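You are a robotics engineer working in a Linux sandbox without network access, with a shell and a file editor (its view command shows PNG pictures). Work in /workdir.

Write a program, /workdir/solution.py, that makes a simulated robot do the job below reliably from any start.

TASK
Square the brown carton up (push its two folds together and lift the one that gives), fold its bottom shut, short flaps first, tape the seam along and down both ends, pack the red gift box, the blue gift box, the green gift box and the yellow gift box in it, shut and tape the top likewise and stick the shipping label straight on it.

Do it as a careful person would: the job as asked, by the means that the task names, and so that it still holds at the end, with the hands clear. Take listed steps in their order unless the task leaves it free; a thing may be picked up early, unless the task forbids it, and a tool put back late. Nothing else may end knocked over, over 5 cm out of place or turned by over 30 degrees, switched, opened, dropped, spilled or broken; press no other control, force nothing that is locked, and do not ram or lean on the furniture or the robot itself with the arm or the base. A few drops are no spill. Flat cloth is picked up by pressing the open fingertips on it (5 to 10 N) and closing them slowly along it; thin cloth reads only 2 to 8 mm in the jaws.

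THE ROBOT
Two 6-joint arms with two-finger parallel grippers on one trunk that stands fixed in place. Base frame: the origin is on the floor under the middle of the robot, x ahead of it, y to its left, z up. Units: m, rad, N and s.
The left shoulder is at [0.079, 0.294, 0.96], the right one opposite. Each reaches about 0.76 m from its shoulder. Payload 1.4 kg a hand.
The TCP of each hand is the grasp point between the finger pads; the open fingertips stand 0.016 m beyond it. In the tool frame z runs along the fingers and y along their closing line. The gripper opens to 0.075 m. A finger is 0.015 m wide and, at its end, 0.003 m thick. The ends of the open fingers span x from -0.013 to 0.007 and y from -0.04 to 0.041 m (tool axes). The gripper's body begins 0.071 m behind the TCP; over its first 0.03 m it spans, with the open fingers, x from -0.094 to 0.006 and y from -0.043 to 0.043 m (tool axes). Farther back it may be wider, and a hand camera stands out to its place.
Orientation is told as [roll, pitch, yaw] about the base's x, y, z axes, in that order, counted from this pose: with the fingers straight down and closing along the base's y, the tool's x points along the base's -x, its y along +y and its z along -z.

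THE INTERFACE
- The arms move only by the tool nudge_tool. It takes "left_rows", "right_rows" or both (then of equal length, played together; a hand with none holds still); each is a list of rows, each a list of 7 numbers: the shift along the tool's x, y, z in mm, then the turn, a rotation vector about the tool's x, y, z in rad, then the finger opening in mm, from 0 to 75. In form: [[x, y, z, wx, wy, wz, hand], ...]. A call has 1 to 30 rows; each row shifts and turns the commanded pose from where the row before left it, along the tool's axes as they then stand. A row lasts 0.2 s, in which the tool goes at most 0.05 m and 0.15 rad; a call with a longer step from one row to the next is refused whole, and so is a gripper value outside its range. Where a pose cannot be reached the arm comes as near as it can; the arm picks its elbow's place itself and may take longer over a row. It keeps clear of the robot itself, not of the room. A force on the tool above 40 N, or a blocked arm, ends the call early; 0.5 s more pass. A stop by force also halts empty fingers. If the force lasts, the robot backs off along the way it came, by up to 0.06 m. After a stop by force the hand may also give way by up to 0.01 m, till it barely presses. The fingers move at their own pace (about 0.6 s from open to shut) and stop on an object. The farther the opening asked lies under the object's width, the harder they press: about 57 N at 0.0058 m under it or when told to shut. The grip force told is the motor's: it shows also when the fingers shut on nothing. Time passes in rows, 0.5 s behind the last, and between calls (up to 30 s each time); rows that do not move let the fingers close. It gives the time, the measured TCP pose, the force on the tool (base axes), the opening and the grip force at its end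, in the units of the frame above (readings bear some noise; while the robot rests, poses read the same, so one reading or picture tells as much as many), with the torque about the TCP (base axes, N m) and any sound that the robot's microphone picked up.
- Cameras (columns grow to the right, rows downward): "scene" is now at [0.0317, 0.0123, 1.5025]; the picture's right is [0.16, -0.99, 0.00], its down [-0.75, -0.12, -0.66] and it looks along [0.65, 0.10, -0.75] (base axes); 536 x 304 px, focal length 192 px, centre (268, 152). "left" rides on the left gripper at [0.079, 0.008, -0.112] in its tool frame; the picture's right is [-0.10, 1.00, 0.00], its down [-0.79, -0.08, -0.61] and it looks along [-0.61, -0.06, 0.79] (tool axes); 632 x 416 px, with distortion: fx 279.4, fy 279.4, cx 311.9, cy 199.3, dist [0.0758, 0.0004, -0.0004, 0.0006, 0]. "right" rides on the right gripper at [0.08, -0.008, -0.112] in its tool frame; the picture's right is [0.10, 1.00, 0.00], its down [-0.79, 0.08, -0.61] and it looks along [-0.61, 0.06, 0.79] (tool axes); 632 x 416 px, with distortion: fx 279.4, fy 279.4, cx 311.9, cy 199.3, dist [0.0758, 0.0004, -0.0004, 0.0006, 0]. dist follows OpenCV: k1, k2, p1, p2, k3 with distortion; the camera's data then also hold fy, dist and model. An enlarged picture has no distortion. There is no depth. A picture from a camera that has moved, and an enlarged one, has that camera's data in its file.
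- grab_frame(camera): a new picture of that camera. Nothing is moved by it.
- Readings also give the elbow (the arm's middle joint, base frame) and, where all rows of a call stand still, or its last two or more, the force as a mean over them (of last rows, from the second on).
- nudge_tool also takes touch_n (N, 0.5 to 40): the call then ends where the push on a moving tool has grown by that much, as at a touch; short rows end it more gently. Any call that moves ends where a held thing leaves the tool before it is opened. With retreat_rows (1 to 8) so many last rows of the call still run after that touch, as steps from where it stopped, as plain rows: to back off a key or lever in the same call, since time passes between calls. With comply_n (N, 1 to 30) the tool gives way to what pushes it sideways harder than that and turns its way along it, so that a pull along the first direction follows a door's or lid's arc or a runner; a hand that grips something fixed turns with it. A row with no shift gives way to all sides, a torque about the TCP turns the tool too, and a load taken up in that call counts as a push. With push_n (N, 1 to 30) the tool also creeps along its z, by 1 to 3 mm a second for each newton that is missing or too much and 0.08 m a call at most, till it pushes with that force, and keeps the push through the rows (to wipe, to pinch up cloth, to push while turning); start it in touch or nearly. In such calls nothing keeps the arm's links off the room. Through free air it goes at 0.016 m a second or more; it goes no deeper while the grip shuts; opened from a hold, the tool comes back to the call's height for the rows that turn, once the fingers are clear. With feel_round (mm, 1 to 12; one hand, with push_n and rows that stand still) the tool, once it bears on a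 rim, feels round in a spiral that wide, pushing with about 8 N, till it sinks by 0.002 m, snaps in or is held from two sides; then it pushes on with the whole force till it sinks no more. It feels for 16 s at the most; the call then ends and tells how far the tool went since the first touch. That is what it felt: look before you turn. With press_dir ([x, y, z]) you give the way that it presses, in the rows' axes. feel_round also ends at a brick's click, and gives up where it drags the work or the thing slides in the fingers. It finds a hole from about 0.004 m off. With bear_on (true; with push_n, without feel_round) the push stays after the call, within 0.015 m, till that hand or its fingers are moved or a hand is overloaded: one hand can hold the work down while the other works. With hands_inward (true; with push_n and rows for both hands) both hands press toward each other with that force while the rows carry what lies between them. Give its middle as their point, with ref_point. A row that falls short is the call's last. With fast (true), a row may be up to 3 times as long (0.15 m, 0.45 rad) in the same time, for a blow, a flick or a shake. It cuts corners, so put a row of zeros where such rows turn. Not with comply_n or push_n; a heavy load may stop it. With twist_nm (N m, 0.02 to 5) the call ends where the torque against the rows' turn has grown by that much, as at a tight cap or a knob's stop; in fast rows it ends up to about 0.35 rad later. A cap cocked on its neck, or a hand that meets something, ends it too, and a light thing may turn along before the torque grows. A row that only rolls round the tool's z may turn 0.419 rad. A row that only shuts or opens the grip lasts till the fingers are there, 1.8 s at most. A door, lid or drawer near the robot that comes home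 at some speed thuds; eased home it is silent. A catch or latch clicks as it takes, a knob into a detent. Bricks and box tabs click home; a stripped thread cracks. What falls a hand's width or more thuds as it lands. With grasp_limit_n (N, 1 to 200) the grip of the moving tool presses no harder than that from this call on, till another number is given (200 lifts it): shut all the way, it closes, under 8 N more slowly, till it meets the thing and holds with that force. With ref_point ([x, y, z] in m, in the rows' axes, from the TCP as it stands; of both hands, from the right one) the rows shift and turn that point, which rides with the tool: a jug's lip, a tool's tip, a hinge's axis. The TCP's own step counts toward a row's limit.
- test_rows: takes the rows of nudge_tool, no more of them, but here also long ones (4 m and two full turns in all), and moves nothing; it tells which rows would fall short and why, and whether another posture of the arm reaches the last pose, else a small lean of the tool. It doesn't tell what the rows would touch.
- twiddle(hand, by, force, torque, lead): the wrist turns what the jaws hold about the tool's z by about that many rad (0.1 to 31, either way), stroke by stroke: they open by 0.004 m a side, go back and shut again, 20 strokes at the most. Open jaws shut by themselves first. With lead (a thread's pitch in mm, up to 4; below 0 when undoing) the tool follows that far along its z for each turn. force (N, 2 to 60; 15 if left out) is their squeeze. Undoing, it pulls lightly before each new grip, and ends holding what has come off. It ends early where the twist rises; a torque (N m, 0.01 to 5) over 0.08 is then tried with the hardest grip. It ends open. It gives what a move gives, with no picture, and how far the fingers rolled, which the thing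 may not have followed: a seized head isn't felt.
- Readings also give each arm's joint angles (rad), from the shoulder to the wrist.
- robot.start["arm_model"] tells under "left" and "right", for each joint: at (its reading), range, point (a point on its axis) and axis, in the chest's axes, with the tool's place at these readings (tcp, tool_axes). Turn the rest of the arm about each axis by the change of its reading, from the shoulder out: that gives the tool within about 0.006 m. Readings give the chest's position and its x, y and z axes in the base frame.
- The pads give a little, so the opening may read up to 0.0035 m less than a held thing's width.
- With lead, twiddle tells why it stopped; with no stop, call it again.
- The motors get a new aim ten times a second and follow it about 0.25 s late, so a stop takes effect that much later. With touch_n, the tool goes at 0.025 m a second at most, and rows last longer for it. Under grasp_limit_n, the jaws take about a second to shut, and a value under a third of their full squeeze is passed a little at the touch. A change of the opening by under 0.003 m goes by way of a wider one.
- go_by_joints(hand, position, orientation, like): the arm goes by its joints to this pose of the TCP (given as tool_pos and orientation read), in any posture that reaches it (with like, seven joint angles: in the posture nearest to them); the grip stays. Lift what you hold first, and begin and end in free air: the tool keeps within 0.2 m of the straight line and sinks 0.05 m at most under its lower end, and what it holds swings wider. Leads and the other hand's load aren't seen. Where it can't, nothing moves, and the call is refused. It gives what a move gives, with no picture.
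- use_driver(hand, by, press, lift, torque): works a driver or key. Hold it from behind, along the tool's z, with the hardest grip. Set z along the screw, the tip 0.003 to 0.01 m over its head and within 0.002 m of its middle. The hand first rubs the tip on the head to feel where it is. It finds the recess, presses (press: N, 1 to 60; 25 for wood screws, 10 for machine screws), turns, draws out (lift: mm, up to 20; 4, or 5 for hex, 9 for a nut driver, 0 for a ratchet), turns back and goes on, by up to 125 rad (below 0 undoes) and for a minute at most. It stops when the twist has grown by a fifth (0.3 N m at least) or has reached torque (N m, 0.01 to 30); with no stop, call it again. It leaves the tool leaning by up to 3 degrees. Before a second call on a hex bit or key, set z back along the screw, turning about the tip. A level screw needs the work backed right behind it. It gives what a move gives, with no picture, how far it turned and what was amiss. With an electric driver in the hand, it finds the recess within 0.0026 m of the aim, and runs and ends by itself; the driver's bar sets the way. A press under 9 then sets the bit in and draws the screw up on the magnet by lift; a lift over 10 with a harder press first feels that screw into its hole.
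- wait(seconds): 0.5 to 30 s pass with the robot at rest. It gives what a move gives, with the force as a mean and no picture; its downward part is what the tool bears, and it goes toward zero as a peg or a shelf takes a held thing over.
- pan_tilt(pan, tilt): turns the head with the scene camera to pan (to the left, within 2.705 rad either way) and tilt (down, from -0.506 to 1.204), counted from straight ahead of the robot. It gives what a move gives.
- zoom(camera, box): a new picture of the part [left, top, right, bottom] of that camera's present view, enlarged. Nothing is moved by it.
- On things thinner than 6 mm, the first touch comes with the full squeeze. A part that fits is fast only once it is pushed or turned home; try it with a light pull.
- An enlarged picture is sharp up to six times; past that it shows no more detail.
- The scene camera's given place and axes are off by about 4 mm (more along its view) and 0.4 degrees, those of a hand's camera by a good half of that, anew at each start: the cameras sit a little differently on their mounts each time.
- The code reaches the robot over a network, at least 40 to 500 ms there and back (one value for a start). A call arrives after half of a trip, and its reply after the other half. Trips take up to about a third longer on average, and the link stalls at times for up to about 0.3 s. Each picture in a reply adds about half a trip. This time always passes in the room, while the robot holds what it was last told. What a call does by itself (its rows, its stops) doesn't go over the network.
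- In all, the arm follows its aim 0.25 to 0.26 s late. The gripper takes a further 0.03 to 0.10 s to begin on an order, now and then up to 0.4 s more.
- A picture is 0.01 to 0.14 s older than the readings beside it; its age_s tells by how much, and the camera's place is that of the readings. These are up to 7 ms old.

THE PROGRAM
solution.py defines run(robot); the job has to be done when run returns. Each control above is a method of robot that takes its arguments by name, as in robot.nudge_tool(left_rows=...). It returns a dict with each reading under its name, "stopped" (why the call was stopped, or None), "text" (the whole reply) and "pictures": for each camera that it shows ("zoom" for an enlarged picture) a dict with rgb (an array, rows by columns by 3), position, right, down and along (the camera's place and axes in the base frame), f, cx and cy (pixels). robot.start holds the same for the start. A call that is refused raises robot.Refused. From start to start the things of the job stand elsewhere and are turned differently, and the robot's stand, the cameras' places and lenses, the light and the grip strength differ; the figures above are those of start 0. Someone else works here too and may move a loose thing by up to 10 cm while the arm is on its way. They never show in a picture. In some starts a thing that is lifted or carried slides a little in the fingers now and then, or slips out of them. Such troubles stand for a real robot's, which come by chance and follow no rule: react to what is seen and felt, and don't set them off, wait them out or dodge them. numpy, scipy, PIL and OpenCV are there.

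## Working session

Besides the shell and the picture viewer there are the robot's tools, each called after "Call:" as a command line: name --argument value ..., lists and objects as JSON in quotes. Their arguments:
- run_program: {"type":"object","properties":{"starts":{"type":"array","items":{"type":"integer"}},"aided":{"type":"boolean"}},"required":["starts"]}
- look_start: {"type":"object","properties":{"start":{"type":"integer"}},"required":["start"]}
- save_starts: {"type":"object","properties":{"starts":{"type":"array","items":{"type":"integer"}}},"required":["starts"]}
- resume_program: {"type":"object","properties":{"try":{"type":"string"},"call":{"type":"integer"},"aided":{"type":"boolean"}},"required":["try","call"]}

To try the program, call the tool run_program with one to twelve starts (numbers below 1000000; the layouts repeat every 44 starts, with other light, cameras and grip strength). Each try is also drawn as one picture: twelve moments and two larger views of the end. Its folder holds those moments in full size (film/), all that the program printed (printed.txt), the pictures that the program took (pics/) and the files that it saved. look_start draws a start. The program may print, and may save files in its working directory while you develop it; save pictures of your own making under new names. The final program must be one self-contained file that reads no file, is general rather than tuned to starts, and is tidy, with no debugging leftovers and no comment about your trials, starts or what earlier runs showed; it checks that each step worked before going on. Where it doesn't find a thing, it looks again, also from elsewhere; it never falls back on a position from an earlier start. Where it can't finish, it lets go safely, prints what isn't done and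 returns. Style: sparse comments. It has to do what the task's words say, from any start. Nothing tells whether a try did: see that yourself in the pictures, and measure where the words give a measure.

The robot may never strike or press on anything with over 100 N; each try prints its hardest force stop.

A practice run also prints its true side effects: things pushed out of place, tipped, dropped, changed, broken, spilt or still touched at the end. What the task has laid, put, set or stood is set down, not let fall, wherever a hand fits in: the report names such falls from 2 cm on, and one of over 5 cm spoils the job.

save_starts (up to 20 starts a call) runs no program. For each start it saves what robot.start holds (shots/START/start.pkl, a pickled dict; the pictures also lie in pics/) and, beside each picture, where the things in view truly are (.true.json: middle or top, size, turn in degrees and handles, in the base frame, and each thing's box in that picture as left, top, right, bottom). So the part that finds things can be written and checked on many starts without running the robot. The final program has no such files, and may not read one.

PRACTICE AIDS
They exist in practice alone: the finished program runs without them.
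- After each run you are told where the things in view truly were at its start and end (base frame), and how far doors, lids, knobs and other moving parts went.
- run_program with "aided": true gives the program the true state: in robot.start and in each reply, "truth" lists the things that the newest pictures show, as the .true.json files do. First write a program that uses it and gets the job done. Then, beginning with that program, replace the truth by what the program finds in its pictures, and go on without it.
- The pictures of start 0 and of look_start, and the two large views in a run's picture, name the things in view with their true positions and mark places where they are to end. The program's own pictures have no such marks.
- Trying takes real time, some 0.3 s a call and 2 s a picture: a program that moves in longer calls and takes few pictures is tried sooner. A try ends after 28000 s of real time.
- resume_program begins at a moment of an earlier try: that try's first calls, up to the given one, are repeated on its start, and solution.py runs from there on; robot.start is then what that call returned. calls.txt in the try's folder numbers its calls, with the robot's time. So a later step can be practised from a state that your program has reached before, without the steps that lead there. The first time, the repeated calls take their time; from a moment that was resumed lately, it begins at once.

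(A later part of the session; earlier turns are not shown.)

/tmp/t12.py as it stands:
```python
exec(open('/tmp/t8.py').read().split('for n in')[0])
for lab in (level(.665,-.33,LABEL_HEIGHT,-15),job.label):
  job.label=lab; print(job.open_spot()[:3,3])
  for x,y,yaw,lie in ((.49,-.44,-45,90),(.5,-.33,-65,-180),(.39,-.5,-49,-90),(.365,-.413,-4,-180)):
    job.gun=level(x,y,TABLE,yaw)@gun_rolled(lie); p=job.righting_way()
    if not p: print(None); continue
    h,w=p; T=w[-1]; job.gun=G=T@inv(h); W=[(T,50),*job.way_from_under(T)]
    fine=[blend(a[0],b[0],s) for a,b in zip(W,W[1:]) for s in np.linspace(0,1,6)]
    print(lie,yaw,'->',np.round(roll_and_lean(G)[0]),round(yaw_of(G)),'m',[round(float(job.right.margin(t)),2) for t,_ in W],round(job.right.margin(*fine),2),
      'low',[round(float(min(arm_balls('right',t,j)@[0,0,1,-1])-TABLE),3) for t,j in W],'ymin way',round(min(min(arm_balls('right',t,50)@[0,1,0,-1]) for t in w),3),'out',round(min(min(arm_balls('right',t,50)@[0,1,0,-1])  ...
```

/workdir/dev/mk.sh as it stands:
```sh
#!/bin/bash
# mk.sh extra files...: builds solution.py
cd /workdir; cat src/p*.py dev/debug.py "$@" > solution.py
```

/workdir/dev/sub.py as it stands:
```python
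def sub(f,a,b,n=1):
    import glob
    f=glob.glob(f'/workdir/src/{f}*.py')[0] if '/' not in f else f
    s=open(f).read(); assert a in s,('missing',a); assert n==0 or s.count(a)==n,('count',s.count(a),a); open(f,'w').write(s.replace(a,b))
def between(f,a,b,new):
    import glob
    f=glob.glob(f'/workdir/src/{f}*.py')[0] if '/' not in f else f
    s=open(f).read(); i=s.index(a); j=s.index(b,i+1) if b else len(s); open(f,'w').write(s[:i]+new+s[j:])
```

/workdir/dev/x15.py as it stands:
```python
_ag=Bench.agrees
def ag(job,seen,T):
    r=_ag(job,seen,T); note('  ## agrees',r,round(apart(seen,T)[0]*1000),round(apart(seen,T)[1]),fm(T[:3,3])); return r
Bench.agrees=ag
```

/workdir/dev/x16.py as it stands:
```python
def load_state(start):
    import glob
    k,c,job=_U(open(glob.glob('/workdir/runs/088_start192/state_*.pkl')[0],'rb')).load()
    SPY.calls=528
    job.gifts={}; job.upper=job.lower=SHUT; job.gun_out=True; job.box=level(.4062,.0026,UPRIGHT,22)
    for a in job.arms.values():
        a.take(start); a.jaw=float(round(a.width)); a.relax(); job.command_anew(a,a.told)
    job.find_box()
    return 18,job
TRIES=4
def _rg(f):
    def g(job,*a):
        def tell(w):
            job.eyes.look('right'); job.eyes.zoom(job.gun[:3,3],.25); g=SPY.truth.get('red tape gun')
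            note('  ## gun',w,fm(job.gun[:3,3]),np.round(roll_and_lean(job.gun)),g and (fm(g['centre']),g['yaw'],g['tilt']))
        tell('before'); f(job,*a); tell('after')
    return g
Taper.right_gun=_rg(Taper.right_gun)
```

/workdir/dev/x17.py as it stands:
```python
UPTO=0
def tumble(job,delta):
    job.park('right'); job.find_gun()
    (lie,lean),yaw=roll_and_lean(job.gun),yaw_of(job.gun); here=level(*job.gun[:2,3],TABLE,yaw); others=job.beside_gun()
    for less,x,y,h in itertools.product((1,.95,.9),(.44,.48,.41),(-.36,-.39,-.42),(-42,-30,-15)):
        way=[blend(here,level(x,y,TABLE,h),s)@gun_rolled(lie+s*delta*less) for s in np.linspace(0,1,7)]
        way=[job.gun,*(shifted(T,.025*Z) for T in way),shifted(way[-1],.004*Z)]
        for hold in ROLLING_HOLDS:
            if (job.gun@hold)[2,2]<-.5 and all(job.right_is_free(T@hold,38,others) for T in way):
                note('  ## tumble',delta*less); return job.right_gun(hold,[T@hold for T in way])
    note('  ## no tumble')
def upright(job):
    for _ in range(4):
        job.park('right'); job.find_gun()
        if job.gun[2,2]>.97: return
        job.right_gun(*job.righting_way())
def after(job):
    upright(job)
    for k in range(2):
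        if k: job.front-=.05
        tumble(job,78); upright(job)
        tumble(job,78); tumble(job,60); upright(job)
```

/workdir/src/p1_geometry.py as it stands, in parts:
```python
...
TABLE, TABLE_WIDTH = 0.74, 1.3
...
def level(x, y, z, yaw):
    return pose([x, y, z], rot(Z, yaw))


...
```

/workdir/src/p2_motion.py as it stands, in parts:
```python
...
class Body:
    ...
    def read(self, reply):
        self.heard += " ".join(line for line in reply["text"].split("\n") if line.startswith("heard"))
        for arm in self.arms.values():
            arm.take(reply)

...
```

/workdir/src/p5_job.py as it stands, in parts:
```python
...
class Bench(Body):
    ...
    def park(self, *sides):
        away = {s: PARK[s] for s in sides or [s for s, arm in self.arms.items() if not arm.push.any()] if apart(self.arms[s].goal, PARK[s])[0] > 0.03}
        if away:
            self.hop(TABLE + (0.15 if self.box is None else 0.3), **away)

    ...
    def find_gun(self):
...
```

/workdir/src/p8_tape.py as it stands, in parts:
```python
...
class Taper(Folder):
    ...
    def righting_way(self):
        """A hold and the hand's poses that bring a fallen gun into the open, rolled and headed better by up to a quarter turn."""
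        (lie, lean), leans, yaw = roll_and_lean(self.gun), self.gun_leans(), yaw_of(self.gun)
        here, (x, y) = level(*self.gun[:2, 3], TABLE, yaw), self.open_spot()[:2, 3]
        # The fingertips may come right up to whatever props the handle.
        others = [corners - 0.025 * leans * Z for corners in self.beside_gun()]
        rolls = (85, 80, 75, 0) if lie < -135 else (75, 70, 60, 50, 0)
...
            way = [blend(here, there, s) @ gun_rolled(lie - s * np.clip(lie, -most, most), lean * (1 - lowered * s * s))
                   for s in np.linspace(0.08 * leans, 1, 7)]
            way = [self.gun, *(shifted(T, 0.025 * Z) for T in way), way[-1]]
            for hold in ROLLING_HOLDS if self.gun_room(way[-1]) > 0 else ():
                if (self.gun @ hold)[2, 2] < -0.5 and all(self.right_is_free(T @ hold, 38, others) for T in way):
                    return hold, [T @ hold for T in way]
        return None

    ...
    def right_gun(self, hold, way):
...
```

```bash
cd /workdir && python3 - <<'E'
exec(open('/workdir/dev/sub.py').read())
sub('p8_','''        for lowered, most, aside, heading in itertools.product((1, 0.85, 0.7, 0.4) if leans else [1], rolls, (0.04, 0, 0.1), (-30, -42)):
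            there = level(x, y - aside, TABLE, np.clip(heading, yaw - 90, yaw + 90))
''','''        spots = list(itertools.product((max(x, 0.45), x), (y - 0.04, y, y - 0.1)))
        for lowered, most, spot, heading in itertools.product((1, 0.85, 0.7, 0.4) if leans else [1], rolls, spots, (-30, -42)):
            there = level(*spot, TABLE, np.clip(heading, yaw - 90, yaw + 90))
''')
E
python3 /tmp/t12.py | cut -c1-150; bash dev/mk.sh dev/x15.py dev/x16.py dev/x17.py
```

```text
0.74 [0.4062 0.0026 0.7875] 21.992477144866527
[ 0.395 -0.35   0.769]
90 -45 -> 30.0 -30 m [0.45, 0.57, 0.72, 0.7] 0.45 low [-0.004, -0.003, -0.002, 0.001] ymin way -0.453 out -0.413 q3 [1.0, 0.9, 0.8, 0.6]
-180 -65 -> -95.0 -42 m [0.16, 0.31, 0.3] 0.16 low [0.0, 0.007, 0.008] ymin way -0.566 out -0.574 q3 [0.5, 0.5, 0.4]
-90 -49 -> -15.0 -30 m [0.26, 0.21, 0.2, 0.46] 0.2 low [-0.004, 0.001, 0.002, 0.005] ymin way -0.574 out -0.584 q3 [-0.8, -0.3, -0.1, 0.2]
-180 -4 -> -95.0 -42 m [0.16, 0.31, 0.3] 0.16 low [0.0, 0.007, 0.008] ymin way -0.566 out -0.574 q3 [0.5, 0.5, 0.4]
[ 0.44  -0.35   0.769]
90 -45 -> 30.0 -30 m [0.45, 0.57, 0.72, 0.7] 0.45 low [-0.004, -0.003, -0.002, 0.001] ymin way -0.453 out -0.413 q3 [1.0, 0.9, 0.8, 0.6]
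-180 -65 -> -95.0 -42 m [0.16, 0.31, 0.3] 0.16 low [0.0, 0.007, 0.008] ymin way -0.566 out -0.574 q3 [0.5, 0.5, 0.4]
-90 -49 -> -15.0 -30 m [0.26, 0.21, 0.2, 0.46] 0.2 low [-0.004, 0.001, 0.002, 0.005] ymin way -0.574 out -0.584 q3 [-0.8, -0.3, -0.1, 0.2]
-180 -4 -> -95.0 -42 m [0.16, 0.31, 0.3] 0.16 low [0.0, 0.007, 0.008] ymin way -0.566 out -0.574 q3 [0.5, 0.5, 0.4]
```

Call:
resume_program --try "087_start192" --call 528 --aided true

```text
start 192: the program ran to its end; ended at 1338 s after 163 calls; force stops 0; side effects: none; picture: runs/091_start192/film.png
truly, at the start (base frame, m): brown carton middle [0.374, 0.057, 0.742], turned -14.0 degrees; red gift box middle [0.617, 0.303, 0.756], turned -86.0 degrees; brown carton inside top [0.364, 0.019, 0.818], turned -14.0 degrees; blue gift box middle [0.339, 0.305, 0.756], turned 81.0 degrees; green gift box middle [0.501, 0.222, 0.756], turned -14.0 degrees; yellow gift box middle [0.52, 0.392, 0.756], turned 78.0 degrees; shipping label middle [0.717, -0.185, 0.815], turned -100.0 degrees; brown carton left top flap middle [0.36, 0.143, 0.748], turned to 0.0 degrees (shut 90.0, open 0.0); brown carton left bottom flap middle [0.32, -0.011, 0.748], turned to 0.0 degrees (shut 90.0, open 0.0); brown carton front top flap middle [0.395, 0.138, 0.742], turned to 0.0 degrees (shut 90.0, open 0.0); brown carton front bottom flap middle [0.353, -0.024, 0.742], turned to 0.0 degrees (shut 90.0, open 0.0); brown carton left wall middle [0.34, 0.066, 0.748], turned to 2.0 degrees (shut 90.0, open 0.0); brown carton back bottom flap middle [0.499, -0.061, 0.751], turned to 0.0 degrees (shut 90.0, open 0.0); brown carton back top flap middle [0.54, 0.101, 0.751], turned to 0.0 degrees (shut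 90.0, open 0.0); brown carton back wall middle [0.519, 0.02, 0.751], turned to 178.0 degrees (shut 90.0, open 0.0); red tape gun middle [0.493, -0.259, 0.769], turned 25.0 degrees
truly, at the end (base frame, m): brown carton middle [0.375, 0.069, 0.787], turned 22.0 degrees; green gift box middle [0.449, -0.028, 0.762], turned 115.0 degrees; shipping label middle [0.717, -0.185, 0.815], turned -100.0 degrees; red tape gun middle [0.466, -0.331, 0.769], turned -54.0 degrees; brown carton front top flap middle [0.386, 0.041, 0.857], turned to 51.7 degrees (shut 90.0, open 0.0)
truly, parts that move: brown carton left top flap turns from 90 (shut) to 0 (open) degrees: 0 at the start, 0 to 88.7 on the way, 88.7 at the end; brown carton left bottom flap turns from 90 (shut) to 0 (open) degrees: 0 at the start, 0 to 0 on the way, 0 at the end; brown carton front top flap turns from 90 (shut) to 0 (open) degrees: 0 at the start, 0 to 51.8 on the way, 51.7 at the end; brown carton front bottom flap turns from 90 (shut) to 0 (open) degrees: 0 at the start, 0 to 0 on the way, 0 at the end; brown carton left wall turns from 90 (shut) to 0 (open) degrees: 2 at the start, 2 to 87.5 on the way, 87.5 at the end; brown carton back bottom flap turns from 90 (shut) to 0 (open) degrees: 0 at the start, 0 to 0 on the way, 0 at the end; brown carton back top flap turns from 90 (shut) to 0 (open) degrees: 0 at the start, 0 to 63.7 on the way, 53.1 at the end; brown carton back wall turns from 90 (shut) to 0 (open) degrees: 178 at the start, 92.5 to 178 on the way, 92.5 at the end
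```

```bash
cd /workdir && cp solution_087.py solution.py; d=$(ls -dt runs/* | head -1); echo $d; tail -5 $d/printed.txt; grep -E "## (tum|no|gun after)|==|FAILED|found|>" $d/notes.txt | uniq | cut -c1-150 | head -70
```

```text
runs/091_start192
== end @531 1062s
   found tape gun (541 -67 818) -47
  ## gun after (450 -390 793) [-90.   7.] ('(444 -387 789)', -29.0, 90)
   found tape gun (444 -382 788) -28
  ## gun after (450 -390 779) [-15.  -0.] ('(451 -404 769)', -21.0, 0)
   found tape gun (451 -398 769) -21
  ## tumble 74.1
   > stopped in row 11 (right hand): the held thing left the tool; the commanded pose is now the measured one
  ## gun after (440 -360 794) [74.  0.] ('(450 -389 773)', -22.0, 6)
   found tape gun (450 -380 769) -16
  ## tumble 74.1
  ## gun after (440 -360 794) [74.  0.] ('(471 -337 769)', -29.0, 0)
   found tape gun (471 -332 769) -29
  ## tumble 60
  ## gun after (440 -360 795) [60.  0.] ('(453 -352 769)', -33.0, 0)
   found tape gun (454 -347 769) -33
  ## tumble 74.1
  ## gun after (440 -360 794) [74.  0.] ('(463 -336 769)', -30.0, 0)
   found tape gun (464 -330 769) -30
   found tape gun (463 -330 769) -30
  ## tumble 74.1
  ## gun after (440 -360 794) [74.  0.] ('(479 -324 769)', -51.0, 0)
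   found tape gun (480 -319 769) -51
  ## tumble 60
   > stopped in row 17 (right hand): the held thing left the tool; the commanded pose is now the measured one
  ## gun after (440 -360 795) [60.  0.] ('(466 -331 769)', -54.0, 0)
   found tape gun (467 -325 769) -54
```

```bash
cd /workdir && cat >> dev/x17.py <<'E'
def once(job):
    job.park('right'); job.find_gun()
    if job.gun[2,2]<.97: job.right_gun(*job.righting_way())
def after(job):
    once(job)
    for k in range(2):
        tumble(job,-58); once(job)
    tumble(job,-58); upright(job)
E
bash dev/mk.sh dev/x15.py dev/x16.py dev/x17.py
```

```text
(no output)
```

Call:
resume_program --try "087_start192" --call 528 --aided true

```text
start 192: the program ran to its end; ended at 1329 s after 155 calls; force stops 0; side effects: none; picture: runs/092_start192/film.png
truly, at the start (base frame, m): brown carton middle [0.374, 0.057, 0.742], turned -14.0 degrees; red gift box middle [0.617, 0.303, 0.756], turned -86.0 degrees; brown carton inside top [0.364, 0.019, 0.818], turned -14.0 degrees; blue gift box middle [0.339, 0.305, 0.756], turned 81.0 degrees; green gift box middle [0.501, 0.222, 0.756], turned -14.0 degrees; yellow gift box middle [0.52, 0.392, 0.756], turned 78.0 degrees; shipping label middle [0.717, -0.185, 0.815], turned -100.0 degrees; brown carton left top flap middle [0.36, 0.143, 0.748], turned to 0.0 degrees (shut 90.0, open 0.0); brown carton left bottom flap middle [0.32, -0.011, 0.748], turned to 0.0 degrees (shut 90.0, open 0.0); brown carton front top flap middle [0.395, 0.138, 0.742], turned to 0.0 degrees (shut 90.0, open 0.0); brown carton front bottom flap middle [0.353, -0.024, 0.742], turned to 0.0 degrees (shut 90.0, open 0.0); brown carton left wall middle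 [0.34, 0.066, 0.748], turned to 2.0 degrees (shut 90.0, open 0.0); brown carton back bottom flap middle [0.499, -0.061, 0.751], turned to 0.0 degrees (shut 90.0, open 0.0); brown carton back top flap middle [0.54, 0.101, 0.751], turned to 0.0 degrees (shut 90.0, open 0.0); brown carton back wall middle [0.519, 0.02, 0.751], turned to 178.0 degrees (shut 90.0, open 0.0); red tape gun middle [0.493, -0.259, 0.769], turned 25.0 degrees
truly, at the end (base frame, m): brown carton middle [0.375, 0.069, 0.787], turned 22.0 degrees; green gift box middle [0.45, -0.028, 0.762], turned 115.0 degrees; shipping label middle [0.717, -0.185, 0.815], turned -100.0 degrees; red tape gun middle [0.449, -0.408, 0.769], turned -24.0 degrees; brown carton front top flap middle [0.386, 0.041, 0.857], turned to 51.7 degrees (shut 90.0, open 0.0)
truly, parts that move: brown carton left top flap turns from 90 (shut) to 0 (open) degrees: 0 at the start, 0 to 88.7 on the way, 88.7 at the end; brown carton left bottom flap turns from 90 (shut) to 0 (open) degrees: 0 at the start, 0 to 0 on the way, 0 at the end; brown carton front top flap turns from 90 (shut) to 0 (open) degrees: 0 at the start, 0 to 51.8 on the way, 51.7 at the end; brown carton front bottom flap turns from 90 (shut) to 0 (open) degrees: 0 at the start, 0 to 0 on the way, 0 at the end; brown carton left wall turns from 90 (shut) to 0 (open) degrees: 2 at the start, 2 to 87.5 on the way, 87.5 at the end; brown carton back bottom flap turns from 90 (shut) to 0 (open) degrees: 0 at the start, 0 to 90 on the way, 90 at the end; brown carton back top flap turns from 90 (shut) to 0 (open) degrees: 0 at the start, 0 to 60.4 on the way, 53.1 at the end; brown carton back wall turns from 90 (shut) to 0 (open) degrees: 178 at the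 start, 92.5 to 178 on the way, 92.5 at the end
```

```bash
cd /workdir && cp solution_087.py solution.py; d=$(ls -dt runs/* | head -1); echo $d; tail -5 $d/printed.txt; grep -E "## (tum|no|gun after)|==|FAILED|found|>" $d/notes.txt | uniq | cut -c1-150 | head -70
```

```text
runs/092_start192
== end @531 1062s
   found tape gun (541 -67 818) -47
  ## gun after (450 -390 793) [-90.   7.] ('(447 -386 789)', -28.0, 90)
   found tape gun (447 -382 788) -27
  ## tumble -58
  ## gun after (440 -360 792) [-148.   -0.] ('(444 -363 769)', -32.0, 180)
   found tape gun (442 -359 768) -32
  ## gun after (450 -390 790) [-95.   0.] ('(457 -394 789)', -48.0, 90)
   found tape gun (457 -389 788) -48
  ## tumble -58
  ## gun after (440 -360 792) [-148.   -0.] ('(440 -365 767)', -30.0, 176)
   found tape gun (439 -362 768) -30
   > stopped in row 10 (right hand): the held thing left the tool; the commanded pose is now the measured one
  ## gun after (450 -390 790) [-95.   0.] ('(465 -366 767)', -27.0, 176)
   found tape gun (464 -362 768) -28
  ## tumble -58
  ## gun after (440 -360 795) [122.  -0.] ('(431 -391 767)', -36.0, 176)
   found tape gun (430 -387 768) -37
  ## gun after (450 -390 790) [-95.   0.] ('(458 -393 789)', -47.0, 90)
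   found tape gun (458 -388 788) -47
  ## gun after (450 -390 779) [-15.  -0.] ('(449 -408 769)', -24.0, 0)
   found tape gun (450 -402 769) -24
```

```bash
cd /workdir && cat src/p*.py > solution.py && python3 -c "import solution" && cp solution.py solution_093.py && rm -rf src_bak_093 && cp -r src src_bak_093 && wc -l solution.py
```

```text
2178 solution.py
```

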